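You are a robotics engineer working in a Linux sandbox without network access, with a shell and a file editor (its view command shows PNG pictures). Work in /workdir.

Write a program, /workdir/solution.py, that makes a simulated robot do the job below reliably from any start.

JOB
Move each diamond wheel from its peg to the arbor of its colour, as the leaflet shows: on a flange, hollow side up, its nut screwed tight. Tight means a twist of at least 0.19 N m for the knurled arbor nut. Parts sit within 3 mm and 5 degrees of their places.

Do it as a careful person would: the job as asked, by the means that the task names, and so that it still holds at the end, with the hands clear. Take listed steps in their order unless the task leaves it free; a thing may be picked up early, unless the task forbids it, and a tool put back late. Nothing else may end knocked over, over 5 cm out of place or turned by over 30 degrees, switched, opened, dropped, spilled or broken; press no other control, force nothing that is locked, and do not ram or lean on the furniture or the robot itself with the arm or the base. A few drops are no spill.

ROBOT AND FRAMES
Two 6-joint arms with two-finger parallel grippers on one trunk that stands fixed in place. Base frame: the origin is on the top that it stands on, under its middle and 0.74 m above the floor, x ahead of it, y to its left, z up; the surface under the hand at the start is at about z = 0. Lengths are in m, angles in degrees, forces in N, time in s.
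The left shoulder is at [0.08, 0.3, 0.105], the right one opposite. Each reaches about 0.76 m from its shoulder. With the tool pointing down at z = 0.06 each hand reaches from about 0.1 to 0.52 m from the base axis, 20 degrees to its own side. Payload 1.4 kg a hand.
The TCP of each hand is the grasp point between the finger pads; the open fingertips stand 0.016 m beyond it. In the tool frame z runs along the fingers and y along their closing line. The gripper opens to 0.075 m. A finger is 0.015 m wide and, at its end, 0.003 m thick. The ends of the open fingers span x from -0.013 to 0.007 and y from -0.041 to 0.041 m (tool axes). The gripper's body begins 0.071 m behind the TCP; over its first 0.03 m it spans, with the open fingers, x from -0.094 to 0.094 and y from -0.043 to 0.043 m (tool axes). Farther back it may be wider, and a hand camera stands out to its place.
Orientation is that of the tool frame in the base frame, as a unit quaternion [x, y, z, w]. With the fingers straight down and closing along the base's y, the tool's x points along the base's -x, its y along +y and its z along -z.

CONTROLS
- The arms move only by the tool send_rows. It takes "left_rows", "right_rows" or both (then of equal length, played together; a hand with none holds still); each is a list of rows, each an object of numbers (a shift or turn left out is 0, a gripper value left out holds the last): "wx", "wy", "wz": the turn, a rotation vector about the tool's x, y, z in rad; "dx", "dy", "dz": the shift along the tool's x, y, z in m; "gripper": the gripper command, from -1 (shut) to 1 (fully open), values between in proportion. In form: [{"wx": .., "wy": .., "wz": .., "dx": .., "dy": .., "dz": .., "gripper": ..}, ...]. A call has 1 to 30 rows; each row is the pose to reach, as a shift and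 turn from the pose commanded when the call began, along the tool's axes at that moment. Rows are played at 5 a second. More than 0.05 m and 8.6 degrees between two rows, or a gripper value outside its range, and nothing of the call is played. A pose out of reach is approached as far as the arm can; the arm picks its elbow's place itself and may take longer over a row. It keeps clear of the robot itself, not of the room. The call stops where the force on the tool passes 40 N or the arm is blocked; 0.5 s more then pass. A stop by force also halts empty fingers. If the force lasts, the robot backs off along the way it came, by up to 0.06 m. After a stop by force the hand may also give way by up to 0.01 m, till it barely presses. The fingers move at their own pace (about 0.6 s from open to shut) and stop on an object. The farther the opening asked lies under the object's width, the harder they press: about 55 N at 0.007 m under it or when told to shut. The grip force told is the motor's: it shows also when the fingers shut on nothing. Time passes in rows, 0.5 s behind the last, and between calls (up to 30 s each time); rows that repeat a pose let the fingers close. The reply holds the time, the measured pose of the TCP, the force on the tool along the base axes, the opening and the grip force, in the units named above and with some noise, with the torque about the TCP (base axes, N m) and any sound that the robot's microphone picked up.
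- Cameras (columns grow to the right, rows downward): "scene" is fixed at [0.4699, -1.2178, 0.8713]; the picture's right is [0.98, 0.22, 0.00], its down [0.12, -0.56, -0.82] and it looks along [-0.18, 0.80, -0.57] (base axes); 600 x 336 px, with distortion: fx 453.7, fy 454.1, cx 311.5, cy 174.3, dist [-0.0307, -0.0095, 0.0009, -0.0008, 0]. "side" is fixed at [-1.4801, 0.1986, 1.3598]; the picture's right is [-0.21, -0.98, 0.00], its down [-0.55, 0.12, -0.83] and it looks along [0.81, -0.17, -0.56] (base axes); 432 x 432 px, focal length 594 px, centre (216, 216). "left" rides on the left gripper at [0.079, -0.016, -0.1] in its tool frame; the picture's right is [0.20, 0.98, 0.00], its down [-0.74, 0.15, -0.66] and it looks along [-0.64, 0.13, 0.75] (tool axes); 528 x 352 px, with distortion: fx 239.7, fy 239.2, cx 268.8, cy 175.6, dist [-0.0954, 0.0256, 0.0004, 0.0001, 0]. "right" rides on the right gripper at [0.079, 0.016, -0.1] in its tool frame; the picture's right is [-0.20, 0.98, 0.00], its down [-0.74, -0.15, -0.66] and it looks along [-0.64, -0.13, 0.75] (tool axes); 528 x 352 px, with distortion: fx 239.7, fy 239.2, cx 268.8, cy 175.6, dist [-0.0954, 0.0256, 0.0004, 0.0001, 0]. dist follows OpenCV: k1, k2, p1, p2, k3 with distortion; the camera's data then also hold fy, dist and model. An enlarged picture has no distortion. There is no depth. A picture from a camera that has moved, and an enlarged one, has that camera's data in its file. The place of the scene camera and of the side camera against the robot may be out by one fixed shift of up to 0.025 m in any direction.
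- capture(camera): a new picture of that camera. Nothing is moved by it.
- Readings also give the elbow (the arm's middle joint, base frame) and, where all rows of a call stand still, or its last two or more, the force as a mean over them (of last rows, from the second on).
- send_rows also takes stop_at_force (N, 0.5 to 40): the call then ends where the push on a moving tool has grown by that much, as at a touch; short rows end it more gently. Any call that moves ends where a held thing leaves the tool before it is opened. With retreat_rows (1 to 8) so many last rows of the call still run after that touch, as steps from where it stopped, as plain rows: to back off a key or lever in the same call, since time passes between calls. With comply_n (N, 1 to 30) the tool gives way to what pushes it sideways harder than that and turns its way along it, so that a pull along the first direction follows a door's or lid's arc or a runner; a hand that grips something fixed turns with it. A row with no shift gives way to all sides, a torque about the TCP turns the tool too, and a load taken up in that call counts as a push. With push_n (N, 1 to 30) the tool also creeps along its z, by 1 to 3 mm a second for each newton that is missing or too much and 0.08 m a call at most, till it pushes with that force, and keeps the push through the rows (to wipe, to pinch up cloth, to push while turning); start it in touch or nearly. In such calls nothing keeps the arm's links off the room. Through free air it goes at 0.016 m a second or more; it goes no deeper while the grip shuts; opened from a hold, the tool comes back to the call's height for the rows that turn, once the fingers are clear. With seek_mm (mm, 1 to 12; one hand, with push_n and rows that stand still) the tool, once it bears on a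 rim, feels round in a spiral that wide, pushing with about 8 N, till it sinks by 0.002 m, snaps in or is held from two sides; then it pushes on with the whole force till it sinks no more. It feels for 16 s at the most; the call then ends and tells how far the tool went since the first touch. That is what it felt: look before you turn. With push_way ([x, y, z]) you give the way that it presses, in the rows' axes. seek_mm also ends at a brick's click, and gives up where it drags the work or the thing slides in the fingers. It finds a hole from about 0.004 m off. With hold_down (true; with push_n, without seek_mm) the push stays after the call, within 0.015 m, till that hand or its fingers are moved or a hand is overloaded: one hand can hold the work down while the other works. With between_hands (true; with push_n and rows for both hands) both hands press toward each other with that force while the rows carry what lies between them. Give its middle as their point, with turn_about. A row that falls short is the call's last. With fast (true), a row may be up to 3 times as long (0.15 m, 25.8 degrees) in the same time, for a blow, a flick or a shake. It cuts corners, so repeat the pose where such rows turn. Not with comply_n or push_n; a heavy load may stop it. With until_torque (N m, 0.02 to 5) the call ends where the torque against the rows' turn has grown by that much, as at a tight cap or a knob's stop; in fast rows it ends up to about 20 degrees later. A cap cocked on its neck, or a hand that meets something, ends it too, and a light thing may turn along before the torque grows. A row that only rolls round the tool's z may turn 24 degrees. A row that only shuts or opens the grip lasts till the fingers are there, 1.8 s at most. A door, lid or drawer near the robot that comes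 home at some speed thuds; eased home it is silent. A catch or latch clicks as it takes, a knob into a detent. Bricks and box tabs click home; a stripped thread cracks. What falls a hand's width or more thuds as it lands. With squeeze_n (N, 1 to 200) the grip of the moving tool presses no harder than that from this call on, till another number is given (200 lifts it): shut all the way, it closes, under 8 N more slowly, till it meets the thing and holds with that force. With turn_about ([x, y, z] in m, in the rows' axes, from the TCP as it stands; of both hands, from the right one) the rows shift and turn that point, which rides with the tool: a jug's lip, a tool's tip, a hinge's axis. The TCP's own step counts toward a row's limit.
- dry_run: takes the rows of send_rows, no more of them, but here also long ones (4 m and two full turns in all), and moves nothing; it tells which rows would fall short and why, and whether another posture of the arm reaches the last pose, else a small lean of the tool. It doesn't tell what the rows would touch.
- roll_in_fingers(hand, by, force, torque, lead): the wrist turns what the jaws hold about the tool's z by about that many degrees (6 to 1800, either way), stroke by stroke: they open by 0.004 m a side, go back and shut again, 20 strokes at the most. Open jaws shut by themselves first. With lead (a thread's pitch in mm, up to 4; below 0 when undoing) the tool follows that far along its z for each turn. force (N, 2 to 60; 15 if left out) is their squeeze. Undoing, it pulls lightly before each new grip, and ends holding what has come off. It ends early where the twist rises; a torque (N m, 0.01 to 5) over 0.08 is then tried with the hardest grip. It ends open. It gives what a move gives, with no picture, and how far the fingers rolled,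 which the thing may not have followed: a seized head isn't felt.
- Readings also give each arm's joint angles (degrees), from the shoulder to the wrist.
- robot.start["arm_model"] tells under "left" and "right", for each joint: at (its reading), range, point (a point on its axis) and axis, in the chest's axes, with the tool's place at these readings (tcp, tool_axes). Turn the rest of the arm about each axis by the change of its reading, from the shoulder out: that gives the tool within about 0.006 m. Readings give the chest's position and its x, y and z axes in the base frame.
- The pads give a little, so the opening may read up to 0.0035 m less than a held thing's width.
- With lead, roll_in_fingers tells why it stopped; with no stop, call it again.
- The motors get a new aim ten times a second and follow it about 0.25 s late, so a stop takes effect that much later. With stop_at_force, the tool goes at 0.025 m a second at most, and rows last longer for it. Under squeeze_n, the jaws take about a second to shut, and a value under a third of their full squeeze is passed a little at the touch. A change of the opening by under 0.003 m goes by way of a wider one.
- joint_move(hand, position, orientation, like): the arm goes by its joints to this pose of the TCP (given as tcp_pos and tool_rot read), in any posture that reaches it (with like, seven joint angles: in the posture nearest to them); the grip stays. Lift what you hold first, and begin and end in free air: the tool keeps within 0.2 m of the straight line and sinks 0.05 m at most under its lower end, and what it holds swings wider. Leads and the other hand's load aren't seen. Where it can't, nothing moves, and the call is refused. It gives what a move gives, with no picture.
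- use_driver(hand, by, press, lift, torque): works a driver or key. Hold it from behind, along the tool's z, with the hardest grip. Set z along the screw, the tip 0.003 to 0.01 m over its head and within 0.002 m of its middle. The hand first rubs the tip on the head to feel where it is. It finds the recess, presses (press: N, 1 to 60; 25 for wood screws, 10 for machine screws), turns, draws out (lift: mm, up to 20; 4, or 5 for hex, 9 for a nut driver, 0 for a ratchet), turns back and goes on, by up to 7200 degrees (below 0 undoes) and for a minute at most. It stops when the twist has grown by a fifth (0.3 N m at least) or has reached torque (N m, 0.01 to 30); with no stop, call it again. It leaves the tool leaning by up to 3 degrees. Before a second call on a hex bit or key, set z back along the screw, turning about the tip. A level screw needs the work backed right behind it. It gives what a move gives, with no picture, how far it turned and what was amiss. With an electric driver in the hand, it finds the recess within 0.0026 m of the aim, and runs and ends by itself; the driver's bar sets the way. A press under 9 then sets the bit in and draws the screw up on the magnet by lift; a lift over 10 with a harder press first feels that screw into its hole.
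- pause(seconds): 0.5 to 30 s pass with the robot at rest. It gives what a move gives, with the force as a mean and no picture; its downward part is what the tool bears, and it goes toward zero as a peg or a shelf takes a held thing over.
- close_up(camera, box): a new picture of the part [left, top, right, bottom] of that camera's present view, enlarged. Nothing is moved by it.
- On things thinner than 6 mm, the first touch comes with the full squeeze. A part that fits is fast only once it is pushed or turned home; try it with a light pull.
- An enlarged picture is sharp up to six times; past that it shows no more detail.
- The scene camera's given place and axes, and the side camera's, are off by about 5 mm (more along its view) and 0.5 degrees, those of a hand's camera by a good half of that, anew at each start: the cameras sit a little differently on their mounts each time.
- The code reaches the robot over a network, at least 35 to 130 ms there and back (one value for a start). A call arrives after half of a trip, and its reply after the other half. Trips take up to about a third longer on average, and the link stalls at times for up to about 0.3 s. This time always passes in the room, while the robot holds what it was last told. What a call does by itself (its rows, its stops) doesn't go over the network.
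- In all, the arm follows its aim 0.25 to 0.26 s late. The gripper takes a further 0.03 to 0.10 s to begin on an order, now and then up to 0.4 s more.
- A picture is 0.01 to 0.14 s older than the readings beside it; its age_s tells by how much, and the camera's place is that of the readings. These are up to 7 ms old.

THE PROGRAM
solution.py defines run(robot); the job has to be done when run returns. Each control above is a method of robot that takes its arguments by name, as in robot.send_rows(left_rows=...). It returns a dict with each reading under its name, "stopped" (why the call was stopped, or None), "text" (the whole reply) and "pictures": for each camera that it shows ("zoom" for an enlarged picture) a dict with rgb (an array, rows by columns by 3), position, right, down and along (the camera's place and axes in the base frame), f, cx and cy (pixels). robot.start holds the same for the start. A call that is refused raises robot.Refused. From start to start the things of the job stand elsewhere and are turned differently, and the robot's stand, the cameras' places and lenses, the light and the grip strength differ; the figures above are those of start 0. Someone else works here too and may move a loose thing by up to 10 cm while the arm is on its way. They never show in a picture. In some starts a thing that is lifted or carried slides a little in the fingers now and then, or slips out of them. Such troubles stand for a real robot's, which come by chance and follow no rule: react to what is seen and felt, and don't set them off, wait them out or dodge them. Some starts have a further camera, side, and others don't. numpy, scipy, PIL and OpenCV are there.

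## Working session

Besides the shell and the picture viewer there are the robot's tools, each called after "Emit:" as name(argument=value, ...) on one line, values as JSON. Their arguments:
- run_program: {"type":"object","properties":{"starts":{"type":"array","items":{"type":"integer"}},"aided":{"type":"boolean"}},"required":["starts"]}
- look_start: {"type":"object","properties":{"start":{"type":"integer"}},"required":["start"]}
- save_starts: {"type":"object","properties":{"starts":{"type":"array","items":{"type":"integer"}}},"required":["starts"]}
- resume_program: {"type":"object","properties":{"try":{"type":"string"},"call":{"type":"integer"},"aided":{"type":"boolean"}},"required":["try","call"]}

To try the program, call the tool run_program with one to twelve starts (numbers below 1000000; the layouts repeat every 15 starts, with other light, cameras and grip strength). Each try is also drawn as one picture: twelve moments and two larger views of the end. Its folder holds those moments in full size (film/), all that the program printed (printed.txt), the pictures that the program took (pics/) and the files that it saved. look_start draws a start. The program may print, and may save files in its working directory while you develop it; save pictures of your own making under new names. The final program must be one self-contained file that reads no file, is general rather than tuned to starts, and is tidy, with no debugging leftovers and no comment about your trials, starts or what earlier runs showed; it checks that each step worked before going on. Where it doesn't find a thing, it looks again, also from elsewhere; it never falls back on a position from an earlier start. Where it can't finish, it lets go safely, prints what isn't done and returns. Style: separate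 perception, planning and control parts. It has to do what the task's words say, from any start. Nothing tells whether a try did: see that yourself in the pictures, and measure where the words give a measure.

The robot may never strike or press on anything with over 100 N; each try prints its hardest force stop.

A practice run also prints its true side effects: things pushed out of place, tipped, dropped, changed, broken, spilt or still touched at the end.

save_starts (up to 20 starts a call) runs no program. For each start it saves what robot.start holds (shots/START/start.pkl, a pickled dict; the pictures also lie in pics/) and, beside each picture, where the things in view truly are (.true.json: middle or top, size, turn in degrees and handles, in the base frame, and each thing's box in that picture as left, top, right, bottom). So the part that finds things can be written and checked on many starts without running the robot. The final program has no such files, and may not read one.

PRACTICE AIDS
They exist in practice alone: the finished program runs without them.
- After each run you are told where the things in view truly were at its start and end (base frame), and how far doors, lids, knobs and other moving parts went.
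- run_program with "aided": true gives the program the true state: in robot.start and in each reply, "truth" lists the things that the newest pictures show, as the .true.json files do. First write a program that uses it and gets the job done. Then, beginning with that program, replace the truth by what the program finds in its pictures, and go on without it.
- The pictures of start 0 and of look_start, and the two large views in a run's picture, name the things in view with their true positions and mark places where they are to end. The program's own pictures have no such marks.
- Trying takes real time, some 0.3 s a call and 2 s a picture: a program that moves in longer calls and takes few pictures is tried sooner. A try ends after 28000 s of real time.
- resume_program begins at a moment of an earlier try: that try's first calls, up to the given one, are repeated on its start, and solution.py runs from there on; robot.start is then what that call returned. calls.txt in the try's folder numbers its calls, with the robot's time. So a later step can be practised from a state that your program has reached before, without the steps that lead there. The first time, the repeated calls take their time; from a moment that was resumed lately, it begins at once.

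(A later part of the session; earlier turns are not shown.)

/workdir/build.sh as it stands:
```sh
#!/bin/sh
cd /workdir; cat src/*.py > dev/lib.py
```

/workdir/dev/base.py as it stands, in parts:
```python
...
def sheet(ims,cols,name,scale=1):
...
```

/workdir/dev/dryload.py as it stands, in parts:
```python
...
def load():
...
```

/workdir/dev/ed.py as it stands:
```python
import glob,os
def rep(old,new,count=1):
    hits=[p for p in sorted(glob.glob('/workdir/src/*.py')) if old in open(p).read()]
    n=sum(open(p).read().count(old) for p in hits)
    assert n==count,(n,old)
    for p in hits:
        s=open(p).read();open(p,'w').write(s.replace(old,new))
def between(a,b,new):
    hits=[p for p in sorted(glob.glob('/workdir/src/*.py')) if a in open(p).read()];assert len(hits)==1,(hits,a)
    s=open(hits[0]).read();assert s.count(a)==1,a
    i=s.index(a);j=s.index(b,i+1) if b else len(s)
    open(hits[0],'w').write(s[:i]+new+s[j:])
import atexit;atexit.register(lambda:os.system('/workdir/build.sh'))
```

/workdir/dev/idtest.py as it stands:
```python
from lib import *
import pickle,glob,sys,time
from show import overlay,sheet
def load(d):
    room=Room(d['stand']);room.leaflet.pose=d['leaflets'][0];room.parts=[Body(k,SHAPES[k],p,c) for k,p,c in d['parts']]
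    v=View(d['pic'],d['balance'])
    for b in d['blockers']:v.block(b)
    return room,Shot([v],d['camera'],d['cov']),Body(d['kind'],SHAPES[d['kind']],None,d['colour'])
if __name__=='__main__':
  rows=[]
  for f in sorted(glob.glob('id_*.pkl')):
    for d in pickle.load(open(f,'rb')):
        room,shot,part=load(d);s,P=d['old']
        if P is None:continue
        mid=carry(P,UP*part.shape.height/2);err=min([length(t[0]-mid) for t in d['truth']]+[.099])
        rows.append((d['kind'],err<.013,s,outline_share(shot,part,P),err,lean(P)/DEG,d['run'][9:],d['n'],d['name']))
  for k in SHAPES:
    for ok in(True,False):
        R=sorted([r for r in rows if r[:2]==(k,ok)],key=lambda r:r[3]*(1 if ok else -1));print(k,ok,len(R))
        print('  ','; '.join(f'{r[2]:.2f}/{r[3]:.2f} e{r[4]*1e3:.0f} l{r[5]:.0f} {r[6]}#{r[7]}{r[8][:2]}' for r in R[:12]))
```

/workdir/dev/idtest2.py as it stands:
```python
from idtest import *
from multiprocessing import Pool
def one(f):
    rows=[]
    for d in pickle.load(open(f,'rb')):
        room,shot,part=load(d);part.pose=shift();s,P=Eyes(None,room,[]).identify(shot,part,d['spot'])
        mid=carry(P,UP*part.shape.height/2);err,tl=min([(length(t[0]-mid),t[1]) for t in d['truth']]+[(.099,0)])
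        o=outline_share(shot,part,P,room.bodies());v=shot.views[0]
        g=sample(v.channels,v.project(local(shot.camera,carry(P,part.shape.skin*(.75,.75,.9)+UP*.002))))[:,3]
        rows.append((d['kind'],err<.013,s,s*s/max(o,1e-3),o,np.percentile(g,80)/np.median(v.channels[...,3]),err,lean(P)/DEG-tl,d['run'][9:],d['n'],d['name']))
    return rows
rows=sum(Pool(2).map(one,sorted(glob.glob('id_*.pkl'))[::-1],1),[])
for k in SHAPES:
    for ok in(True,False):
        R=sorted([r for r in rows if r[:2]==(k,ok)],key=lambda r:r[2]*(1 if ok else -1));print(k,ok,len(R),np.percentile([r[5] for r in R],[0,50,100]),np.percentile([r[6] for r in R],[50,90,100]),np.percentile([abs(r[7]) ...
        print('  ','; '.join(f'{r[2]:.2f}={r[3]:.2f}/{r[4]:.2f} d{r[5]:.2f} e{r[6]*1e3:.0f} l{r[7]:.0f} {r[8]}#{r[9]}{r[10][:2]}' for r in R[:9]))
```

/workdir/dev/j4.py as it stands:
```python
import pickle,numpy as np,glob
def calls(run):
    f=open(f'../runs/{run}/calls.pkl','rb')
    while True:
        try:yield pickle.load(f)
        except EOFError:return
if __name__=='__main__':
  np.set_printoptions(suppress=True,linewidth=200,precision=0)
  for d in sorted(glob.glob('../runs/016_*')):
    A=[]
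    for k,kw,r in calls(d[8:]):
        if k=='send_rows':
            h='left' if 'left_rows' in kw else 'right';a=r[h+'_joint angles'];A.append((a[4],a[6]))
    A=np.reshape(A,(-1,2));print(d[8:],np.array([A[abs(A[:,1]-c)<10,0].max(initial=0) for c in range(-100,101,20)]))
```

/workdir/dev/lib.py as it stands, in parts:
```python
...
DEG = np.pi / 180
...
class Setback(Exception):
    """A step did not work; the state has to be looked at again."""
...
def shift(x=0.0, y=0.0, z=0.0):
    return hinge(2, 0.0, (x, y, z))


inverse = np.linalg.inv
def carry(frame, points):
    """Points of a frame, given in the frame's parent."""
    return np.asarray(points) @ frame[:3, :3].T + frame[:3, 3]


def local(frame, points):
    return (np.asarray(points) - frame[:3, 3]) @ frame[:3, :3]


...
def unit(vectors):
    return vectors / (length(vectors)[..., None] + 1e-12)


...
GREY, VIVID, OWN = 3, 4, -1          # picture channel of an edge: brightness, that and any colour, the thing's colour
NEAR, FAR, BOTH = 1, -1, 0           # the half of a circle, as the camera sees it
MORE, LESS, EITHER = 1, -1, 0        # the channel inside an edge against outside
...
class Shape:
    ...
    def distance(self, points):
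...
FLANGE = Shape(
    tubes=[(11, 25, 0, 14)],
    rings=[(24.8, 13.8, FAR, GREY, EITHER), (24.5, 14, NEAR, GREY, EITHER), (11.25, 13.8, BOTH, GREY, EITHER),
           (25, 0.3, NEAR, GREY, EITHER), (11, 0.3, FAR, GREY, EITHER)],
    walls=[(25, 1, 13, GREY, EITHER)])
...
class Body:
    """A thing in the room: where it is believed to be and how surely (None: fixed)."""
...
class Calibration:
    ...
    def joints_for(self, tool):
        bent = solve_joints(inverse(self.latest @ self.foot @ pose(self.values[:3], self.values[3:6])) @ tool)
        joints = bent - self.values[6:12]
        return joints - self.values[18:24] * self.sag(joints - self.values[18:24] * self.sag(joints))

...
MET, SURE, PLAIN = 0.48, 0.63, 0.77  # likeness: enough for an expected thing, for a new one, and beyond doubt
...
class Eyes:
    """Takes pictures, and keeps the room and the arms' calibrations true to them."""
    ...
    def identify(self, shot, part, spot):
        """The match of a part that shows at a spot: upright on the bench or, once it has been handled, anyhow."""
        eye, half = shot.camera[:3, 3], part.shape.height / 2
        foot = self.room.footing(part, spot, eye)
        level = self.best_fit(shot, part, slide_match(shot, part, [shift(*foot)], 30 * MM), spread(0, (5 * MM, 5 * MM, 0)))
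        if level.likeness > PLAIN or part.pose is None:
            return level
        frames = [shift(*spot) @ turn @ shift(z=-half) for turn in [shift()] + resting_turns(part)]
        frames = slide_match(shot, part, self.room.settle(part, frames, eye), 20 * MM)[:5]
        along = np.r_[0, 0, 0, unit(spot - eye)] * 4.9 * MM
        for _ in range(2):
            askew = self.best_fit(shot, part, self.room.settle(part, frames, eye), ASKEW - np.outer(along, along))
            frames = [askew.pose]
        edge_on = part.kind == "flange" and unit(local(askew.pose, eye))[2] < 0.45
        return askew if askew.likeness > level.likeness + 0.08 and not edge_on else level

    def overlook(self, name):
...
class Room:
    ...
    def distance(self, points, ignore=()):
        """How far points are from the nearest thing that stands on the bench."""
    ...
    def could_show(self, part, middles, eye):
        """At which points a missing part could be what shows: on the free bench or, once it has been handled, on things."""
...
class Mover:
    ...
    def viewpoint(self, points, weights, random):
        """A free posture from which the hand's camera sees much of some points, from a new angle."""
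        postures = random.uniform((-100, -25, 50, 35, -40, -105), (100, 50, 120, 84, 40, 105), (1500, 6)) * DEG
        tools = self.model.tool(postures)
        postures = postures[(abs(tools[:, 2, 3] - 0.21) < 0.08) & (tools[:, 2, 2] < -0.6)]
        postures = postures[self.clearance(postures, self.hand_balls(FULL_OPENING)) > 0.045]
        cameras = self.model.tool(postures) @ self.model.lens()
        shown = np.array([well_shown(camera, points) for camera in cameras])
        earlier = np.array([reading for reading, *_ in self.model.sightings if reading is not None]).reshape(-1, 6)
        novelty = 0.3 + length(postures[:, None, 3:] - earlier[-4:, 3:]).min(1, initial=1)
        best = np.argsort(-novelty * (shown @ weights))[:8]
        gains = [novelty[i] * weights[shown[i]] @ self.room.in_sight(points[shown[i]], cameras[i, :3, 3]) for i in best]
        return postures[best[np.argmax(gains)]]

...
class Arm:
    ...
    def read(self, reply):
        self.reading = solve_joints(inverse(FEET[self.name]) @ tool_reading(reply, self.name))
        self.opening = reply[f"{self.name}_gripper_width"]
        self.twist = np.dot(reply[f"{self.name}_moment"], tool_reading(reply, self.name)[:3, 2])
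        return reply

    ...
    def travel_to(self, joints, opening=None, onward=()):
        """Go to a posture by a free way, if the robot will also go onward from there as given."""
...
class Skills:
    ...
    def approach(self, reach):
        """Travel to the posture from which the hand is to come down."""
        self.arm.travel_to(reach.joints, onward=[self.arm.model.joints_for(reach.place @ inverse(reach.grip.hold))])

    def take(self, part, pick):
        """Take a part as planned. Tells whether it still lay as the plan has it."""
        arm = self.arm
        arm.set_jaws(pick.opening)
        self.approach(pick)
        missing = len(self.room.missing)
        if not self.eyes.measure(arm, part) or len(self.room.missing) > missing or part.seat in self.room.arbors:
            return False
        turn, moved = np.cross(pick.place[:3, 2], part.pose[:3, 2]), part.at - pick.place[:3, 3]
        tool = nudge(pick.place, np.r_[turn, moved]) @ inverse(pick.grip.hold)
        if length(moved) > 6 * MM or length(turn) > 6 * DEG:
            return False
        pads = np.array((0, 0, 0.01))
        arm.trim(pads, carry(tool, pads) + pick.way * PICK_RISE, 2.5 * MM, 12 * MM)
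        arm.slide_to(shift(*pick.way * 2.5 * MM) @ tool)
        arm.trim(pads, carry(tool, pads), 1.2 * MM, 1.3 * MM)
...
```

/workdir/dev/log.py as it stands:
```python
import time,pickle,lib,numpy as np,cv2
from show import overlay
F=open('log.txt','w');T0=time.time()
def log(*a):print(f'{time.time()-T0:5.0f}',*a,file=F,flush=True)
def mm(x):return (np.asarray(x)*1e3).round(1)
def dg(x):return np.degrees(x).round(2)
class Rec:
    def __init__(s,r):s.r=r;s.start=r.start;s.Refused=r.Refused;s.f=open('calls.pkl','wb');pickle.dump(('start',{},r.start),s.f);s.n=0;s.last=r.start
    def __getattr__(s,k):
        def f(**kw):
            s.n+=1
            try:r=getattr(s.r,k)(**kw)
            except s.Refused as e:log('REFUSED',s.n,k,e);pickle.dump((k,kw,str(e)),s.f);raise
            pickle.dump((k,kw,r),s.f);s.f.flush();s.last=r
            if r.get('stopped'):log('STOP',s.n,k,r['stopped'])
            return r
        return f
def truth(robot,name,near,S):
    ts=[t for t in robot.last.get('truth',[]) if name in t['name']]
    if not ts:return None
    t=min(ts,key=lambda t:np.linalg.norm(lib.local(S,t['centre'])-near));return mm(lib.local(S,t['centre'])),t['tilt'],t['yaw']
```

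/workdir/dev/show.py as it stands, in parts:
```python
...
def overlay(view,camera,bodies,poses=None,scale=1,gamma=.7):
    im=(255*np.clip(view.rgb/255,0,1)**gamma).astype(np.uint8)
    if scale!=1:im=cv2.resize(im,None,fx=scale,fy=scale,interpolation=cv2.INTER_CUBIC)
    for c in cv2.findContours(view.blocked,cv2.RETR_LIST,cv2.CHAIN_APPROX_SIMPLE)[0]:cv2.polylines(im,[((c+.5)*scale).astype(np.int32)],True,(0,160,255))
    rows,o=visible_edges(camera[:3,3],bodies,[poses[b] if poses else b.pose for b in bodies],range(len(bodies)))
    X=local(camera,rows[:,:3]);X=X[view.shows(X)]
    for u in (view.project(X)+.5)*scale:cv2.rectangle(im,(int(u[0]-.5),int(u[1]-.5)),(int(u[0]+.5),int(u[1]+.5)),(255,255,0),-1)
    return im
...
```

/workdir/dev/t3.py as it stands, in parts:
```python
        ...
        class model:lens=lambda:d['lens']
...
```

View /workdir/v/a.png

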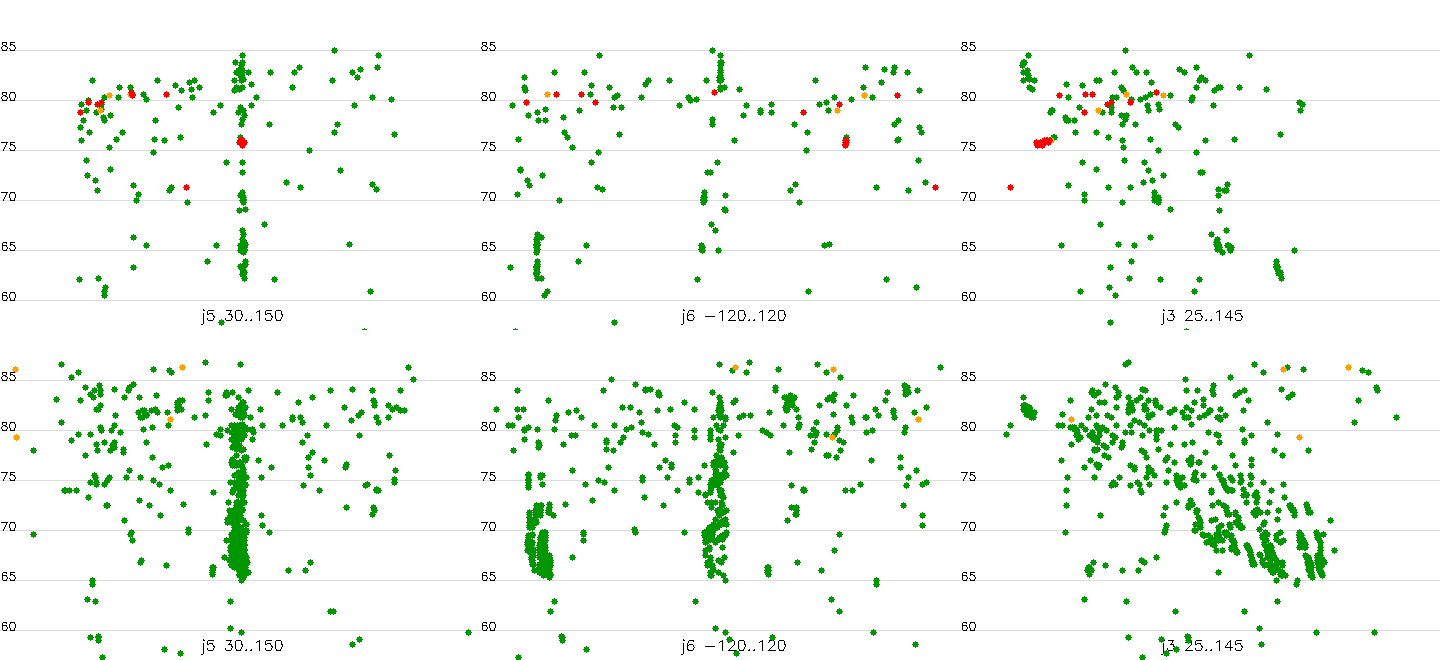

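```bash
cd /workdir/dev; cat > e4.py <<'E'
from ed import *
rep('''        self.arm.travel_to(reach.joints, onward=[self.arm.model.joints_for(reach.place @ inverse(reach.grip.hold))])
''','''        arm = self.arm
        arm.travel_to(reach.joints, onward=[arm.model.joints_for(reach.place @ inverse(reach.grip.hold))])
        if abs(arm.joints - reach.joints).max() > 2.8 * DEG:
            arm.mover.shunned.append(reach.joints)
            raise Setback(f"a joint of the {arm.name} arm fell short")
''')
rep("(100, 50, 120, 84, 40, 105)","(100, 50, 120, 78, 40, 105)")
rep('''unit(local(askew.pose, eye))[2] < 0.45
''','''unit(local(askew.pose, eye))[2] < -2
''')
E
python e4.py; python r1.py 018_start2002:91:330 018_start2002:383:600; grep -n "^FLANGE" -B1 -A6 ../src/20_shapes.py; sed -n 20,46p ../src/20_shapes.py; python - <<'E'
import pickle,numpy as np
A=pickle.load(open('j5.pkl','rb'))
print([(a[0][9:],a[1],a[4]) for a in A if a[5][2]>.11 and max(map(abs,a[4]))>2.2 and int(a[0].split('start')[1])%15!=2][:14])
E
```

```text
018_start2002 flange [ 178. -240.   25.] 90 92:Wr1/6 0.48 e18; 98:W-/3; 103:-/6; 138:Wr0/3 0.85 e1; 144:-/11; 150:-/15; 157:-/10; 189:r0/8 0.60 e8; 196:r2/8 0.45 e27; 205:-/18; 210:-/21; 214:-/19; 218:-/18; 222:-/10; 226:-/12; 230:-/18; 234:r3/9 0.79 e1; 240:-/13; 270:-/9; 275:Wr2/7 0.51 e53; 284:-/2; 287:-/0; 320:-/17; 325:-/16
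018_start2002 flange [ 178. -240.   25.] 90 384:-/12; 390:-/4; 395:W-/5; 438:r1/17 0.66 e6; 444:Wr0/5 0.87 e1; 451:-/18; 459:-/1; 497:-/8; 503:-/14; 513:-/6; 518:Wr7/16 0.46 e75; 552:-/18; 558:-/15; 567:-/1; 570:-/0
112-PLATES = Shape(lines=rectangle_rows((-200, 200), (-55, 55), 11.5, GREY, EITHER, 12))
113:FLANGE = Shape(
114-    tubes=[(11, 25, 0, 14)],
115-    rings=[(24.8, 13.8, FAR, GREY, EITHER), (24.5, 14, NEAR, GREY, EITHER), (11.25, 13.8, BOTH, GREY, EITHER),
116-           (25, 0.3, NEAR, GREY, EITHER), (11, 0.3, FAR, GREY, EITHER)],
117-    walls=[(25, 1, 13, GREY, EITHER)])
118-WHEEL = Shape(
119-    tubes=[(11, 37.5, 0, 8), (30.5, 37.5, 8, 28)],


def turned_rows(frame, rows):
    """Edge rows of a frame, given in the frame's parent."""
    vectors = (rows[:, :9].reshape(-1, 3) @ frame[:3, :3].T).reshape(-1, 9)
    return np.c_[vectors[:, :3] + frame[:3, 3], vectors[:, 3:], rows[:, 9:]]


class Shape:
    """A solid turned about z, with the edges that it shows. Given in millimetres.

    tubes: (inner radius, outer radius, bottom, top) make up the solid;
    rings: (radius, height, half, channel, sense) are circular edges seen from above them;
    under: the same for those seen from below;
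    walls: (radius, bottom, top, channel, sense) show as two outlines each;
    lines: ready edge rows of straight edges.
    """

    def __init__(self, tubes=(), rings=(), under=(), walls=(), lines=()):
        self.tubes = np.reshape(tubes, (-1, 4)) * MM
        self.rings, self.under, self.walls, self.lines = rings, under, walls, list(lines)
        self.radius = self.tubes[:, 1].max(initial=0)
        self.height = self.tubes[:, 3].max(initial=0)
        self.skin = np.reshape([circle(12) * radius * share + UP * z for _, radius, bottom, top in self.tubes
                                for share, z in ((1, bottom), (1, top), (0.55, bottom))], (-1, 3))

    def edges(self, eye):
[]
```

```bash
cd /workdir/dev; cat > e5.py <<'E'
from ed import *
rep('''        edge_on = part.kind == "flange" and unit(local(askew.pose, eye))[2] < -2
        return askew if askew.likeness > level.likeness + 0.08 and not edge_on else level
''','''        edge_on = part.kind == "flange" and unit(local(askew.pose, eye))[2] < 0.45
        return askew if askew.likeness > max(level.likeness + 0.08, PLAIN * edge_on) else level
''')
rep('''           (25, 0.3, NEAR, GREY, EITHER), (11, 0.3, FAR, GREY, EITHER)],
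    walls=[(25, 1, 13''','''           (25, 0.3, NEAR, GREY, EITHER), (11, 0.3, FAR, GREY, EITHER)],
    under=[(24.8, 0.3, BOTH, GREY, EITHER), (11.25, 0.3, BOTH, GREY, EITHER), (25, 13.8, NEAR, GREY, EITHER)],
    walls=[(25, 1, 13''')
E
python e5.py; python - <<'E'
s=open('log.py').read()
s=s.replace("            s.n+=1\n","            s.n+=1\n            if s.n>1500 or time.time()-T0>3000:raise KeyError('practice cap')\n")
open('log.py','w').write(s)
E
python r1.py 018_start2002:91:240; python idtest2.py | cut -c1-420
```

```text
018_start2002 flange [ 178. -240.   25.] 90 92:Wr1/6 0.48 e18; 98:W-/3; 103:-/6; 138:Wr0/3 0.85 e1; 144:-/11; 150:-/15; 157:-/10; 189:r0/8 0.40 e41; 196:r2/8 0.45 e27; 205:-/18; 210:-/21; 214:-/19; 218:-/18; 222:-/10; 226:-/12; 230:-/18; 234:r3/9 0.79 e1; 240:-/13
flange True 23 [0.9462 1.42   1.9074] [0.0014 0.0023 0.0029] [0. 0. 0.]
   0.64=0.52/0.79 d1.42 e2 l0 11#9sc; 0.64=0.58/0.71 d1.04 e2 l0 12#7sc; 0.66=0.62/0.71 d1.01 e1 l0 9#9sc; 0.72=0.66/0.79 d0.95 e2 l0 9#8sc; 0.75=0.66/0.86 d1.23 e3 l0 3#7sc; 0.76=0.63/0.92 d1.28 e2 l0 11#8sc; 0.76=0.68/0.85 d1.54 e1 l0 9#7sc; 0.77=0.68/0.87 d1.28 e3 l0 3#8sc; 0.79=0.74/0.84 d1.22 e1 l0 4#9sc
flange False 23 [0.6185 1.0319 1.6225] [0.099 0.099 0.099] [ 0.     45.2806 89.0578]
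   0.82=0.79/0.86 d0.86 e99 l57 12#28sc; 0.79=0.76/0.82 d1.10 e99 l89 12#34si; 0.77=0.70/0.86 d0.89 e99 l57 12#23sc; 0.56=0.41/0.76 d0.69 e99 l0 3#19sc; 0.46=0.29/0.73 d1.03 e99 l0 12#24sc; 0.46=0.31/0.68 d1.03 e99 l0 12#29sc; 0.46=0.32/0.66 d1.02 e99 l0 3#23sc; 0.40=0.34/0.47 d0.78 e99 l0 3#20sc; 0.39=0.23/0.63 d1.31 e99 l0 12#18sc
wheel True 35 [0.3862 0.4664 0.821 ] [0.0018 0.0045 0.0064] [0.1704 0.7031 6.    ]
   0.61=0.57/0.66 d0.56 e6 l-6 9#301le; 0.76=0.67/0.85 d0.44 e1 l0 9#274sc; 0.76=0.68/0.86 d0.43 e1 l0 9#381sc; 0.77=0.68/0.86 d0.40 e2 l-0 9#282si; 0.77=0.69/0.86 d0.39 e1 l0 9#286si; 0.78=0.70/0.86 d0.44 e1 l-0 9#278sc; 0.78=0.69/0.89 d0.47 e2 l-0 9#212sc; 0.78=0.73/0.84 d0.44 e4 l-0 9#276sc; 0.78=0.66/0.93 d0.55 e3 l-0 9#292le
wheel False 10 [0.9281 1.1268 1.367 ] [0.099 0.099 0.099] [ 0.     46.3449 46.5344]
   0.46=0.42/0.51 d1.27 e97 l45 9#335si; 0.45=0.41/0.49 d1.30 e98 l47 9#340si; 0.44=0.39/0.49 d1.29 e98 l46 9#338si; 0.31=0.21/0.44 d1.08 e99 l0 9#256si; 0.30=0.21/0.43 d1.08 e99 l0 9#363si; 0.29=0.21/0.41 d1.12 e99 l0 9#283si; 0.28=0.18/0.45 d0.93 e99 l0 9#314si; 0.27=0.18/0.42 d0.99 e99 l0 9#220si; 0.22=0.15/0.33 d1.14 e99 l0 9#195si
nut True 31 [0.2631 0.3558 0.6462] [0.001  0.0018 0.0033] [0.     0.     0.6641]
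   0.52=0.47/0.58 d0.39 e1 l0 9#18sc; 0.53=0.48/0.57 d0.40 e1 l0 9#23sc; 0.54=0.50/0.57 d0.38 e1 l0 9#22sc; 0.70=0.64/0.77 d0.65 e1 l0 9#17sc; 0.72=0.64/0.80 d0.64 e1 l0 9#3sc; 0.72=0.66/0.79 d0.64 e1 l0 9#21sc; 0.73=0.63/0.85 d0.36 e3 l-1 9#465le; 0.81=0.66/1.00 d0.39 e2 l0 7#264ri; 0.83=0.69/1.00 d0.34 e2 l0 7#305ri
nut False 98 [0.248  0.7785 2.2651] [0.099 0.099 0.099] [ 66.7058 102.8455 115.7503]
   0.76=0.65/0.89 d0.57 e18 l0 12#4sc; 0.64=0.54/0.76 d1.05 e99 l66 7#5sc; 0.62=0.58/0.67 d1.08 e99 l67 9#65le; 0.58=0.50/0.67 d0.33 e99 l75 11#38si; 0.58=0.46/0.73 d1.03 e99 l66 9#60le; 0.54=0.49/0.60 d0.84 e99 l60 7#3sc; 0.54=0.41/0.72 d1.47 e99 l98 9#51le; 0.54=0.39/0.73 d0.28 e99 l106 9#36si; 0.53=0.38/0.74 d0.78 e99 l84 9#59le
```

```bash
cd /workdir/dev; cat > c5.py <<'E'
from idtest import *
from show import overlay
from base import sheet
ims=[]
for f in glob.glob('id_*12.pkl'):
  for d in pickle.load(open(f,'rb')):
    if d['kind']=='flange' and d['n'] in(28,34,23):
        room,shot,part=load(d);part.pose=shift();s,P=Eyes(None,room,[]).identify(shot,part,d['spot'])
        print(d['n'],s,P[:3,3],d['spot'],room.could_show(part,d['spot'][None],shot.camera[:3,3]),room.distance(carry(P,part.shape.skin),[room.leaflet]).min(),room.stand[:3,3])
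        ims+=[cv2.resize(overlay(shot.views[-1],shot.camera,b),(400,300)) for b in ([Body('flange',FLANGE,P)],)]
sheet(ims,3,'../v/a.png',1)
E
python c5.py
```

```text
23 0.7738464545539372 [ 0.1871 -0.072   0.0261] [ 0.19  -0.046  0.007] [ True] 0.0009092458970759165 [ 0.2852 -0.2387  0.    ]
28 0.8241421295322402 [ 0.1875 -0.0716  0.0256] [ 0.188 -0.046  0.007] [ True] 0.00041351846126131027 [ 0.2852 -0.2387  0.    ]
34 0.788199113812995 [-0.1941 -0.0408  0.037 ] [-0.192 -0.04   0.007] [ True] -2.4074036903524304e-05 [ 0.2852 -0.2387  0.    ]
```

View /workdir/v/a.png

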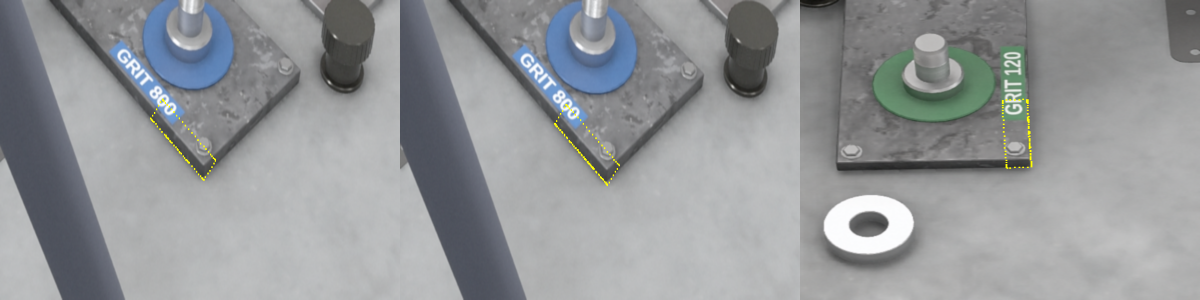

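```bash
cd /workdir/dev; cat > e6.py <<'E'
from ed import *
rep('''        edge_on = part.kind == "flange" and unit(local(askew.pose, eye))[2] < 0.45
        return askew if askew.likeness > max(level.likeness + 0.08, PLAIN * edge_on) else level
''','''        if part.kind == "flange" and unit(local(askew.pose, eye))[2] < 0.45:         # edge on, it is like any corner
            if askew.likeness < PLAIN or self.room.distance(carry(askew.pose, FLANGE.skin), [part]).min() < 0.02:
                return level
        return askew if askew.likeness > level.likeness + 0.08 else level
''')
E
python e6.py
```

```text
(no output)
```

Emit:
run_program(starts=[1020,1021,1022,1023,1024,1025,1026,1027,1028,1029,1031,1032], aided=true)

```text
start 1020: the simulator could not run this start; take another

start 1021: the program ran to its end; ended at 821 s after 563 calls; force stops 0; side effects: none; picture: runs/019_start1021/film.png
truly, at the start (base frame, m): backing flange middle [0.102, 0.039, 0.007], turned -13.0 degrees; green diamond wheel middle [0.449, -0.053, 0.038], turned -45.0 degrees; backing flange middle [0.378, 0.241, 0.007], turned -52.0 degrees; red diamond wheel middle [0.541, -0.145, 0.038], turned -45.0 degrees; backing flange middle [0.195, 0.177, 0.007], turned -77.0 degrees; blue diamond wheel middle [0.357, 0.039, 0.038], turned -45.0 degrees; knurled arbor nut middle [0.509, -0.216, 0.022], turned 140.0 degrees; knurled arbor nut middle [0.622, -0.262, 0.022], turned 162.0 degrees; knurled arbor nut middle [0.318, -0.301, 0.022], turned 102.0 degrees; clamp disc middle [0.679, -0.445, 0.013], turned -5.0 degrees; wheel magazine leaflet middle [0.603, 0.018, 0.133], turned -47.0 degrees; grinding segment middle [0.73, -0.578, 0.049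], turned 45.0 degrees; grinding segment middle [0.758, -0.55, 0.049], turned 45.0 degrees
truly, at the end (base frame, m): backing flange middle [0.058, -0.01, 0.007], turned -12.0 degrees; green diamond wheel middle [0.449, -0.053, 0.038], turned -45.0 degrees; backing flange middle [0.378, 0.241, 0.007], turned -52.0 degrees; red diamond wheel middle [0.541, -0.145, 0.038], turned -45.0 degrees; backing flange middle [0.382, 0.02, 0.059], turned -104.0 degrees; blue diamond wheel middle [0.357, 0.039, 0.038], turned -45.0 degrees; knurled arbor nut middle [0.509, -0.216, 0.022], turned 140.0 degrees; knurled arbor nut middle [0.622, -0.262, 0.022], turned 162.0 degrees; knurled arbor nut middle [0.318, -0.301, 0.022], turned 102.0 degrees; wheel magazine leaflet middle [0.603, 0.018, 0.133], turned -47.0 degrees
^^^^^^^^^
  File "/workdir/dev/lib.py", line 1928, in survey
    self.eyes.search(arm.name, shot)
    ~~~~~~~~~~~~~~~~^^^^^^^^^^^^^^^^
  File "/workdir/dev/wrap.py", line 25, in g
    r=f(*a,**k)
  File "/workdir/dev/lib.py", line 978, in search
    match = self.examine(name, shot, part, spot)
  File "/workdir/dev/wrap.py", line 25, in g
    r=f(*a,**k)
  File "/workdir/dev/lib.py", line 995, in examine
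    shot = self.enlarge(name, shot, ball_round(spot, part.shape.radius + 0.025))
  File "/workdir/dev/lib.py", line 829, in enlarge
    view = View(self.robot.close_up(camera=name, box=box)["pictures"]["zoom"], whole.balance)
                ~~~~~~~~~~~~~~~~~~~^^^^^^^^^^^^^^^^^^^^^^
  File "/workdir/dev/log.py", line 12, in f
    if s.n>1500 or time.time()-T0>3000:raise KeyError('practice cap')
                                       ^^^^^^^^^^^^^^^^^^^^^^^^^^^^^^
KeyError: 'practice cap'

injected. [551]x1; calls 564 real 3006 cpu 552

start 1022: the program ran to its end; ended at 853 s after 562 calls; force stops 0; side effects: none; picture: runs/019_start1022/film.png
truly, at the start (base frame, m): backing flange middle [0.145, -0.199, 0.007], turned 21.0 degrees; green diamond wheel middle [0.449, -0.053, 0.038], turned -45.0 degrees; backing flange middle [0.109, 0.032, 0.007], turned 135.0 degrees; red diamond wheel middle [0.541, -0.145, 0.038], turned -45.0 degrees; backing flange middle [0.061, 0.134, 0.007], turned 172.0 degrees; blue diamond wheel middle [0.357, 0.039, 0.038], turned -45.0 degrees; knurled arbor nut middle [0.379, -0.418, 0.022], turned -180.0 degrees; knurled arbor nut middle [0.231, -0.297, 0.022], turned 84.0 degrees; knurled arbor nut middle [0.616, -0.311, 0.022], turned 155.0 degrees; wheel magazine leaflet middle [0.559, 0.088, 0.133], turned -42.0 degrees; clamp disc middle [0.679, -0.445, 0.013], turned -5.0 degrees; grinding segment middle [0.73, -0.578, 0.049], turned 45.0 degrees
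truly, at the end (base frame, m): backing flange middle [0.089, -0.208, 0.007], turned 18.0 degrees; green diamond wheel middle [0.449, -0.053, 0.038], turned -45.0 degrees; backing flange middle [0.242, -0.002, 0.022], turned 149.0 degrees; red diamond wheel middle [0.541, -0.145, 0.038], turned -45.0 degrees; backing flange middle [0.061, 0.134, 0.007], turned 172.0 degrees; blue diamond wheel middle [0.357, 0.039, 0.038], turned -45.0 degrees; knurled arbor nut middle [0.379, -0.418, 0.022], turned -180.0 degrees; knurled arbor nut middle [0.231, -0.297, 0.022], turned 84.0 degrees; knurled arbor nut middle [0.616, -0.311, 0.022], turned 155.0 degrees; wheel magazine leaflet middle [0.559, 0.088, 0.133], turned -42.0 degrees
 line 962, in overlook
    self.search(name, shot._replace(camera=fit.camera))
    ~~~~~~~~~~~^^^^^^^^^^^^^^^^^^^^^^^^^^^^^^^^^^^^^^^^
  File "/workdir/dev/wrap.py", line 25, in g
    r=f(*a,**k)
  File "/workdir/dev/lib.py", line 978, in search
    match = self.examine(name, shot, part, spot)
  File "/workdir/dev/wrap.py", line 25, in g
    r=f(*a,**k)
  File "/workdir/dev/lib.py", line 995, in examine
    shot = self.enlarge(name, shot, ball_round(spot, part.shape.radius + 0.025))
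  File "/workdir/dev/lib.py", line 829, in enlarge
    view = View(self.robot.close_up(camera=name, box=box)["pictures"]["zoom"], whole.balance)
                ~~~~~~~~~~~~~~~~~~~^^^^^^^^^^^^^^^^^^^^^^
  File "/workdir/dev/log.py", line 12, in f
    if s.n>1500 or time.time()-T0>3000:raise KeyError('practice cap')
                                       ^^^^^^^^^^^^^^^^^^^^^^^^^^^^^^
KeyError: 'practice cap'

injected. [376]x1; calls 563 real 3007 cpu 545

start 1023: the program ran to its end; ended at 1317 s after 690 calls; force stops 0; side effects: none; picture: runs/019_start1023/film.png
truly, at the start (base frame, m): backing flange middle [0.338, 0.208, 0.007], turned 78.0 degrees; green diamond wheel middle [0.414, -0.088, 0.038], turned -45.0 degrees; backing flange middle [0.124, -0.013, 0.007], turned 104.0 degrees; red diamond wheel middle [0.506, -0.18, 0.038], turned -45.0 degrees; backing flange middle [0.251, 0.243, 0.007], turned -150.0 degrees; blue diamond wheel middle [0.322, 0.004, 0.038], turned -45.0 degrees; knurled arbor nut middle [0.202, -0.235, 0.022], turned 137.0 degrees; knurled arbor nut middle [0.623, -0.304, 0.022], turned 166.0 degrees; knurled arbor nut middle [0.3, -0.457, 0.022], turned -110.0 degrees; clamp disc middle [0.643, -0.481, 0.013], turned -5.0 degrees; wheel magazine leaflet middle [0.542, 0.023, 0.133], turned -47.0 degrees; grinding segment middle [0.722, -0.586, 0.049], turned 45.0 degrees; grinding segment middle [0.695, -0.613, 0.049], turned 45.0 degrees; grinding segment middle [0.75, -0.558, 0.049], turned 45.0 degrees
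truly, at the end (base frame, m): backing flange middle [0.311, -0.191, 0.035], turned 67.0 degrees; green diamond wheel middle [0.22, -0.099, 0.056], turned -70.0 degrees; backing flange middle [0.219, -0.099, 0.035], turned 43.0 degrees; red diamond wheel middle [0.311, -0.19, 0.056], turned 77.0 degrees; backing flange middle [0.403, -0.283, 0.035], turned 142.0 degrees; blue diamond wheel middle [0.404, -0.283, 0.056], turned -97.0 degrees; knurled arbor nut middle [0.403, -0.283, 0.072], turned -124.0 degrees; knurled arbor nut middle [0.601, -0.414, 0.022], turned -158.0 degrees; knurled arbor nut middle [0.311, -0.191, 0.072], turned -53.0 degrees; clamp disc middle [0.644, -0.481, 0.013], turned -5.0 degrees; grinding segment middle [0.695, -0.613, 0.049], turned 45.0 degrees
ver, self.recover, self.recover, self.let_go):
                            ~~~~~~^^^^^^^^^^^^
  File "/workdir/dev/stress.py", line 20, in t
    try:return tt(*a,**k)
               ~~^^^^^^^^
  File "/workdir/dev/lib.py", line 1601, in travel_to
    if route is not None and self.rehearse([*route[1:], *onward]):
                             ~~~~~~~~~~~~~^^^^^^^^^^^^^^^^^^^^^^^
  File "/workdir/dev/wrap.py", line 25, in g
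    r=f(*a,**k)
  File "/workdir/dev/lib.py", line 1560, in rehearse
    short = re.search(r"row (\d+): the arm would meet", self.robot.dry_run(**self.rows(path))["text"])
                                                        ~~~~~~~~~~~~~~~~~~^^^^^^^^^^^^^^^^^^^
  File "/workdir/dev/log.py", line 12, in f
    if s.n>1500 or time.time()-T0>3000:raise KeyError('practice cap')
                                       ^^^^^^^^^^^^^^^^^^^^^^^^^^^^^^
KeyError: 'practice cap'

injected. [82, 202, 222, 239]x7; the held thing left the tool [301, 439]x2; no nut can be brought to its arbor. [679, 688, 690]x3; calls 691 real 3216 cpu 466

start 1024: the program ran to its end; ended at 1036 s after 571 calls; force stops 0; side effects: none; picture: runs/019_start1024/film.png
truly, at the start (base frame, m): backing flange middle [0.23, -0.236, 0.007], turned -160.0 degrees; green diamond wheel middle [0.414, -0.088, 0.038], turned -45.0 degrees; backing flange middle [0.17, 0.116, 0.007], turned -54.0 degrees; red diamond wheel middle [0.505, -0.179, 0.038], turned -45.0 degrees; backing flange middle [0.198, 0.03, 0.007], turned 3.0 degrees; blue diamond wheel middle [0.322, 0.004, 0.038], turned -45.0 degrees; knurled arbor nut middle [0.581, -0.273, 0.022], turned -133.0 degrees; knurled arbor nut middle [0.571, -0.35, 0.022], turned 53.0 degrees; knurled arbor nut middle [0.666, -0.23, 0.022], turned -82.0 degrees; wheel magazine leaflet middle [0.551, 0.049, 0.133], turned -45.0 degrees; clamp disc middle [0.643, -0.481, 0.013], turned -5.0 degrees; grinding segment middle [0.695, -0.613, 0.049], turned 45.0 degrees; grinding segment middle [0.722, -0.586, 0.049], turned 45.0 degrees; grinding segment middle [0.75, -0.558, 0.049], turned 45.0 degrees
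truly, at the end (base frame, m): backing flange middle [0.403, -0.283, 0.035], turned 44.0 degrees; green diamond wheel middle [0.219, -0.1, 0.056], turned 28.0 degrees; backing flange middle [0.219, -0.099, 0.035], turned -76.0 degrees; red diamond wheel middle [0.311, -0.191, 0.056], turned -125.0 degrees; backing flange middle [0.311, -0.19, 0.035], turned -26.0 degrees; blue diamond wheel middle [0.403, -0.282, 0.056], turned 13.0 degrees; knurled arbor nut middle [0.363, -0.126, 0.019], turned -174.0 degrees; knurled arbor nut middle [0.403, -0.283, 0.072], turned -128.0 degrees; knurled arbor nut middle [0.438, -0.439, 0.022], turned 1.0 degrees; wheel magazine leaflet middle [0.551, 0.049, 0.133], turned -45.0 degrees
   r=f(*a,**k)
  File "/workdir/dev/lib.py", line 1674, in take
    arm.set_jaws(pick.opening)
    ~~~~~~~~~~~~^^^^^^^^^^^^^^
  File "/workdir/dev/wrap.py", line 25, in g
    r=f(*a,**k)
  File "/workdir/dev/lib.py", line 1646, in set_jaws
    self.play([self.command] * (5 if options else 2), opening, **options)
    ~~~~~~~~~^^^^^^^^^^^^^^^^^^^^^^^^^^^^^^^^^^^^^^^^^^^^^^^^^^^^^^^^^^^^
  File "/workdir/dev/stress.py", line 15, in p
    return play(arm,commands,opening,**o)
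  File "/workdir/dev/lib.py", line 1545, in play
    reply = self.read(self.robot.send_rows(**self.rows(batch, **grip), **options))
                      ~~~~~~~~~~~~~~~~~~~~^^^^^^^^^^^^^^^^^^^^^^^^^^^^^^^^^^^^^^^
  File "/workdir/dev/log.py", line 12, in f
    if s.n>1500 or time.time()-T0>3000:raise KeyError('practice cap')
                                       ^^^^^^^^^^^^^^^^^^^^^^^^^^^^^^
KeyError: 'practice cap'

injected. [72, 170, 192, 242]x7; the fingers did not close on the green wheel. [206]x1; the fingers did not close on the nut. [570]x1; calls 572 real 3151 cpu 511

start 1025: the simulator could not run this start; take another

start 1026: the program ran to its end; ended at 1244 s after 729 calls; force stops 0; side effects: none; picture: runs/019_start1026/film.png
truly, at the start (base frame, m): backing flange middle [0.237, 0.167, 0.007], turned -16.0 degrees; green diamond wheel middle [0.414, -0.088, 0.038], turned -45.0 degrees; backing flange middle [0.188, 0.035, 0.007], turned -134.0 degrees; red diamond wheel middle [0.506, -0.18, 0.038], turned -45.0 degrees; backing flange middle [0.138, -0.242, 0.007], turned -63.0 degrees; blue diamond wheel middle [0.322, 0.004, 0.038], turned -45.0 degrees; knurled arbor nut middle [0.57, -0.367, 0.022], turned 83.0 degrees; knurled arbor nut middle [0.247, -0.447, 0.022], turned -91.0 degrees; knurled arbor nut middle [0.656, -0.314, 0.022], turned 136.0 degrees; wheel magazine leaflet middle [0.55, 0.032, 0.133], turned -48.0 degrees
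truly, at the end (base frame, m): backing flange middle [0.219, -0.099, 0.035], turned -19.0 degrees; green diamond wheel middle [-0.264, -0.014, 0.038], turned 155.0 degrees; backing flange middle [0.311, -0.191, 0.035], turned 179.0 degrees; red diamond wheel middle [0.311, -0.191, 0.056], turned -121.0 degrees; blue diamond wheel middle [0.403, -0.283, 0.056], turned 122.0 degrees; knurled arbor nut middle [0.57, -0.367, 0.022], turned 83.0 degrees; knurled arbor nut middle [0.247, -0.447, 0.022], turned -91.0 degrees; knurled arbor nut middle [0.656, -0.314, 0.022], turned 136.0 degrees; wheel magazine leaflet middle [0.55, 0.032, 0.133], turned -48.0 degrees; clamp disc middle [0.643, -0.481, 0.013], turned -5.0 degrees
s, weights, self.random))
    ~~~~~~~~~~~~~^^^^^^^^^^^^^^^^^^^^^^^^^^^^^^^^^^^^^^^^^^^^^^^^^^
  File "/workdir/dev/stress.py", line 20, in t
    try:return tt(*a,**k)
               ~~^^^^^^^^
  File "/workdir/dev/lib.py", line 1601, in travel_to
    if route is not None and self.rehearse([*route[1:], *onward]):
                             ~~~~~~~~~~~~~^^^^^^^^^^^^^^^^^^^^^^^
  File "/workdir/dev/wrap.py", line 25, in g
    r=f(*a,**k)
  File "/workdir/dev/lib.py", line 1560, in rehearse
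    short = re.search(r"row (\d+): the arm would meet", self.robot.dry_run(**self.rows(path))["text"])
                                                        ~~~~~~~~~~~~~~~~~~^^^^^^^^^^^^^^^^^^^
  File "/workdir/dev/log.py", line 12, in f
    if s.n>1500 or time.time()-T0>3000:raise KeyError('practice cap')
                                       ^^^^^^^^^^^^^^^^^^^^^^^^^^^^^^
KeyError: 'practice cap'

injected. [93, 137, 184, 234]x6; the blue wheel did not come to rest as it should. [277]x1; the right arm finds no free way. [340, 426, 477, 492]x4; the fingers did not close on the green wheel. [490]x1; no wheel can be brought to its arbor. [640]x1; calls 730 real 3002 cpu 412

start 1027: the program ran to its end; ended at 1676 s after 878 calls; force stops 0; side effects: none; picture: runs/019_start1027/film.png
truly, at the start (base frame, m): backing flange middle [0.148, 0.008, 0.007], turned -160.0 degrees; green diamond wheel middle [0.449, -0.053, 0.038], turned -45.0 degrees; backing flange middle [0.159, 0.125, 0.007], turned 158.0 degrees; red diamond wheel middle [0.541, -0.145, 0.038], turned -45.0 degrees; backing flange middle [0.308, 0.157, 0.007], turned -42.0 degrees; blue diamond wheel middle [0.357, 0.039, 0.038], turned -45.0 degrees; knurled arbor nut middle [0.73, -0.264, 0.022], turned -34.0 degrees; knurled arbor nut middle [0.351, -0.354, 0.022], turned 55.0 degrees; knurled arbor nut middle [0.586, -0.26, 0.022], turned 47.0 degrees; clamp disc middle [0.679, -0.445, 0.013], turned -5.0 degrees; wheel magazine leaflet middle [0.592, 0.075, 0.133], turned -45.0 degrees; grinding segment middle [0.73, -0.578, 0.049], turned 45.0 degrees; grinding segment middle [0.758, -0.55, 0.049], turned 45.0 degrees
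truly, at the end (base frame, m): backing flange middle [0.438, -0.247, 0.035], turned 132.0 degrees; green diamond wheel middle [0.255, -0.064, 0.056], turned 24.0 degrees; red diamond wheel middle [0.346, -0.156, 0.056], turned -59.0 degrees; backing flange middle [0.254, -0.064, 0.035], turned -169.0 degrees; blue diamond wheel middle [0.438, -0.247, 0.056], turned -21.0 degrees; knurled arbor nut middle [0.255, -0.064, 0.072], turned -58.0 degrees; knurled arbor nut middle [0.438, -0.247, 0.072], turned 21.0 degrees; knurled arbor nut middle [0.346, -0.156, 0.072], turned 20.0 degrees
injected. [66, 84, 213, 270]x8; the held thing left the tool [98, 250, 286, 593]x5; the fingers did not close on the nut. [486, 617, 726]x3; calls 878 real 2558 cpu 258

start 1028: the simulator could not run this start; take another

start 1029: the simulator could not run this start; take another

start 1031: the program ran to its end; ended at 868 s after 494 calls; force stops 0; side effects: none; picture: runs/019_start1031/film.png
truly, at the start (base frame, m): backing flange middle [0.133, 0.039, 0.007], turned 119.0 degrees; green diamond wheel middle [0.378, -0.053, 0.038], turned -45.0 degrees; backing flange middle [0.048, 0.149, 0.007], turned -99.0 degrees; red diamond wheel middle [0.47, -0.145, 0.038], turned -45.0 degrees; backing flange middle [0.144, -0.194, 0.007], turned 15.0 degrees; blue diamond wheel middle [0.286, 0.039, 0.038], turned -45.0 degrees; knurled arbor nut middle [0.62, -0.261, 0.022], turned -116.0 degrees; knurled arbor nut middle [0.486, -0.336, 0.022], turned 18.0 degrees; knurled arbor nut middle [0.381, -0.371, 0.022], turned 125.0 degrees; clamp disc middle [0.608, -0.445, 0.013], turned -5.0 degrees; wheel magazine leaflet middle [0.517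, 0.024, 0.133], turned -45.0 degrees; grinding segment middle [0.659, -0.578, 0.049], turned 45.0 degrees; grinding segment middle [0.742, -0.495, 0.049], turned 45.0 degrees; segment holder middle [0.728, -0.509, 0.011], turned -45.0 degrees; grinding segment middle [0.77, -0.468, 0.049], turned 45.0 degrees; grinding segment middle [0.797, -0.44, 0.049], turned 45.0 degrees
truly, at the end (base frame, m): backing flange middle [0.184, -0.064, 0.035], turned 81.0 degrees; green diamond wheel middle [0.184, -0.063, 0.056], turned -31.0 degrees; backing flange middle [0.276, -0.156, 0.035], turned -173.0 degrees; red diamond wheel middle [0.276, -0.155, 0.056], turned -13.0 degrees; backing flange middle [0.367, -0.248, 0.035], turned 15.0 degrees; blue diamond wheel middle [0.368, -0.247, 0.056], turned 0.0 degrees; knurled arbor nut middle [0.694, -0.255, 0.022], turned -54.0 degrees; knurled arbor nut middle [0.565, -0.26, 0.019], turned 86.0 degrees; knurled arbor nut middle [0.368, -0.247, 0.072], turned 140.0 degrees; wheel magazine leaflet middle [0.518, 0.025, 0.133], turned -45.0 degrees; clamp disc middle [0.608, -0.445, 0.013], turned -5.0 degrees; grinding segment middle [0.687, -0.55, 0.049], turned 45.0 degrees; grinding segment middle [0.659, -0.578, 0.049], turned 45.0 degrees
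  ~~~~~~^^^^^^^^^^^^
  File "/workdir/dev/wrap.py", line 25, in g
    r=f(*a,**k)
  File "/workdir/dev/lib.py", line 1955, in step
    self.survey(lambda: not set(room.missing) - self.given_up)
    ~~~~~~~~~~~^^^^^^^^^^^^^^^^^^^^^^^^^^^^^^^^^^^^^^^^^^^^^^^
  File "/workdir/dev/lib.py", line 1927, in survey
    shot = self.eyes.look(arm)
  File "/workdir/dev/wrap.py", line 25, in g
    r=f(*a,**k)
  File "/workdir/dev/lib.py", line 844, in look
    shot = self.capture(arm.name, *arm.model.expect(arm.reading, arm.sense))
  File "/workdir/dev/lib.py", line 835, in capture
    view = View(self.robot.capture(camera=name)["pictures"][name])
                ~~~~~~~~~~~~~~~~~~^^^^^^^^^^^^^
  File "/workdir/dev/log.py", line 12, in f
    if s.n>1500 or time.time()-T0>3000:raise KeyError('practice cap')
                                       ^^^^^^^^^^^^^^^^^^^^^^^^^^^^^^
KeyError: 'practice cap'

the right arm finds no free way. [92, 93, 94]x3; the left arm finds no free way. [125, 126, 126, 126]x4; injected. [175, 248, 264, 376]x6; no nut can be brought to its arbor. [494]x1; calls 495 real 3051 cpu 506

start 1032: the program ran to its end; ended at 1249 s after 657 calls; force stops 0; side effects: none; picture: runs/019_start1032/film.png
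truly, at the start (base frame, m): backing flange middle [0.27, 0.549, 0.007], turned -88.0 degrees; green diamond wheel middle [0.38, 0.295, 0.038], turned -90.0 degrees; backing flange middle [0.015, 0.467, 0.007], turned -52.0 degrees; red diamond wheel middle [0.38, 0.165, 0.038], turned -90.0 degrees; backing flange middle [0.517, 0.588, 0.007], turned 21.0 degrees; blue diamond wheel middle [0.38, 0.425, 0.038], turned -90.0 degrees; knurled arbor nut middle [0.322, 0.08, 0.022], turned 55.0 degrees; knurled arbor nut middle [0.482, 0.004, 0.022], turned -36.0 degrees; knurled arbor nut middle [0.308, 0.322, 0.022], turned 89.0 degrees; grinding segment middle [0.402, -0.275, 0.049], turned 0.0 degrees; grinding segment middle [0.363, -0.275, 0.049], turned 0.0 degrees; grinding segment middle [0.324, -0.275, 0.049], turned 0.0 degrees; grinding segment middle [0.285, -0.275, 0.049], turned 0.0 degrees; wheel magazine leaflet middle [0.548, 0.311, 0.133], turned -93.0 degrees; segment holder middle [0.305, -0.275, 0.011], turned -90.0 degrees; grinding segment middle [0.246, -0.275, 0.049], turned 0.0 degrees
truly, at the end (base frame, m): green diamond wheel middle [0.235, 0.424, 0.056], turned -45.0 degrees; backing flange middle [0.235, 0.425, 0.035], turned -142.0 degrees; red diamond wheel middle [0.235, 0.296, 0.056], turned 42.0 degrees; backing flange middle [0.235, 0.166, 0.035], turned -144.0 degrees; blue diamond wheel middle [0.235, 0.165, 0.056], turned 129.0 degrees; knurled arbor nut middle [0.235, 0.165, 0.072], turned 35.0 degrees; knurled arbor nut middle [0.512, -0.04, 0.022], turned 102.0 degrees; knurled arbor nut middle [0.235, 0.425, 0.072], turned 159.0 degrees; clamp disc middle [0.265, -0.145, 0.013], turned -50.0 degrees; wheel magazine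 leaflet middle [0.548, 0.311, 0.133], turned -93.0 degrees; brass wedge middle [0.205, -0.64, 0.026], turned 0.0 degrees; wedge holder middle [0.305, -0.666, 0.009], turned -90.0 degrees; grinding segment middle [0.246, -0.275, 0.049], turned 0.0 degrees
  ~~~~~~^^^^^^^^^^^^
  File "/workdir/dev/wrap.py", line 25, in g
    r=f(*a,**k)
  File "/workdir/dev/lib.py", line 1955, in step
    self.survey(lambda: not set(room.missing) - self.given_up)
    ~~~~~~~~~~~^^^^^^^^^^^^^^^^^^^^^^^^^^^^^^^^^^^^^^^^^^^^^^^
  File "/workdir/dev/lib.py", line 1927, in survey
    shot = self.eyes.look(arm)
  File "/workdir/dev/wrap.py", line 25, in g
    r=f(*a,**k)
  File "/workdir/dev/lib.py", line 844, in look
    shot = self.capture(arm.name, *arm.model.expect(arm.reading, arm.sense))
  File "/workdir/dev/lib.py", line 835, in capture
    view = View(self.robot.capture(camera=name)["pictures"][name])
                ~~~~~~~~~~~~~~~~~~^^^^^^^^^^^^^
  File "/workdir/dev/log.py", line 12, in f
    if s.n>1500 or time.time()-T0>3000:raise KeyError('practice cap')
                                       ^^^^^^^^^^^^^^^^^^^^^^^^^^^^^^
KeyError: 'practice cap'

injected. [83, 168, 227, 269]x7; no nut can be brought to its arbor. [657]x1; calls 658 real 3156 cpu 486
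```

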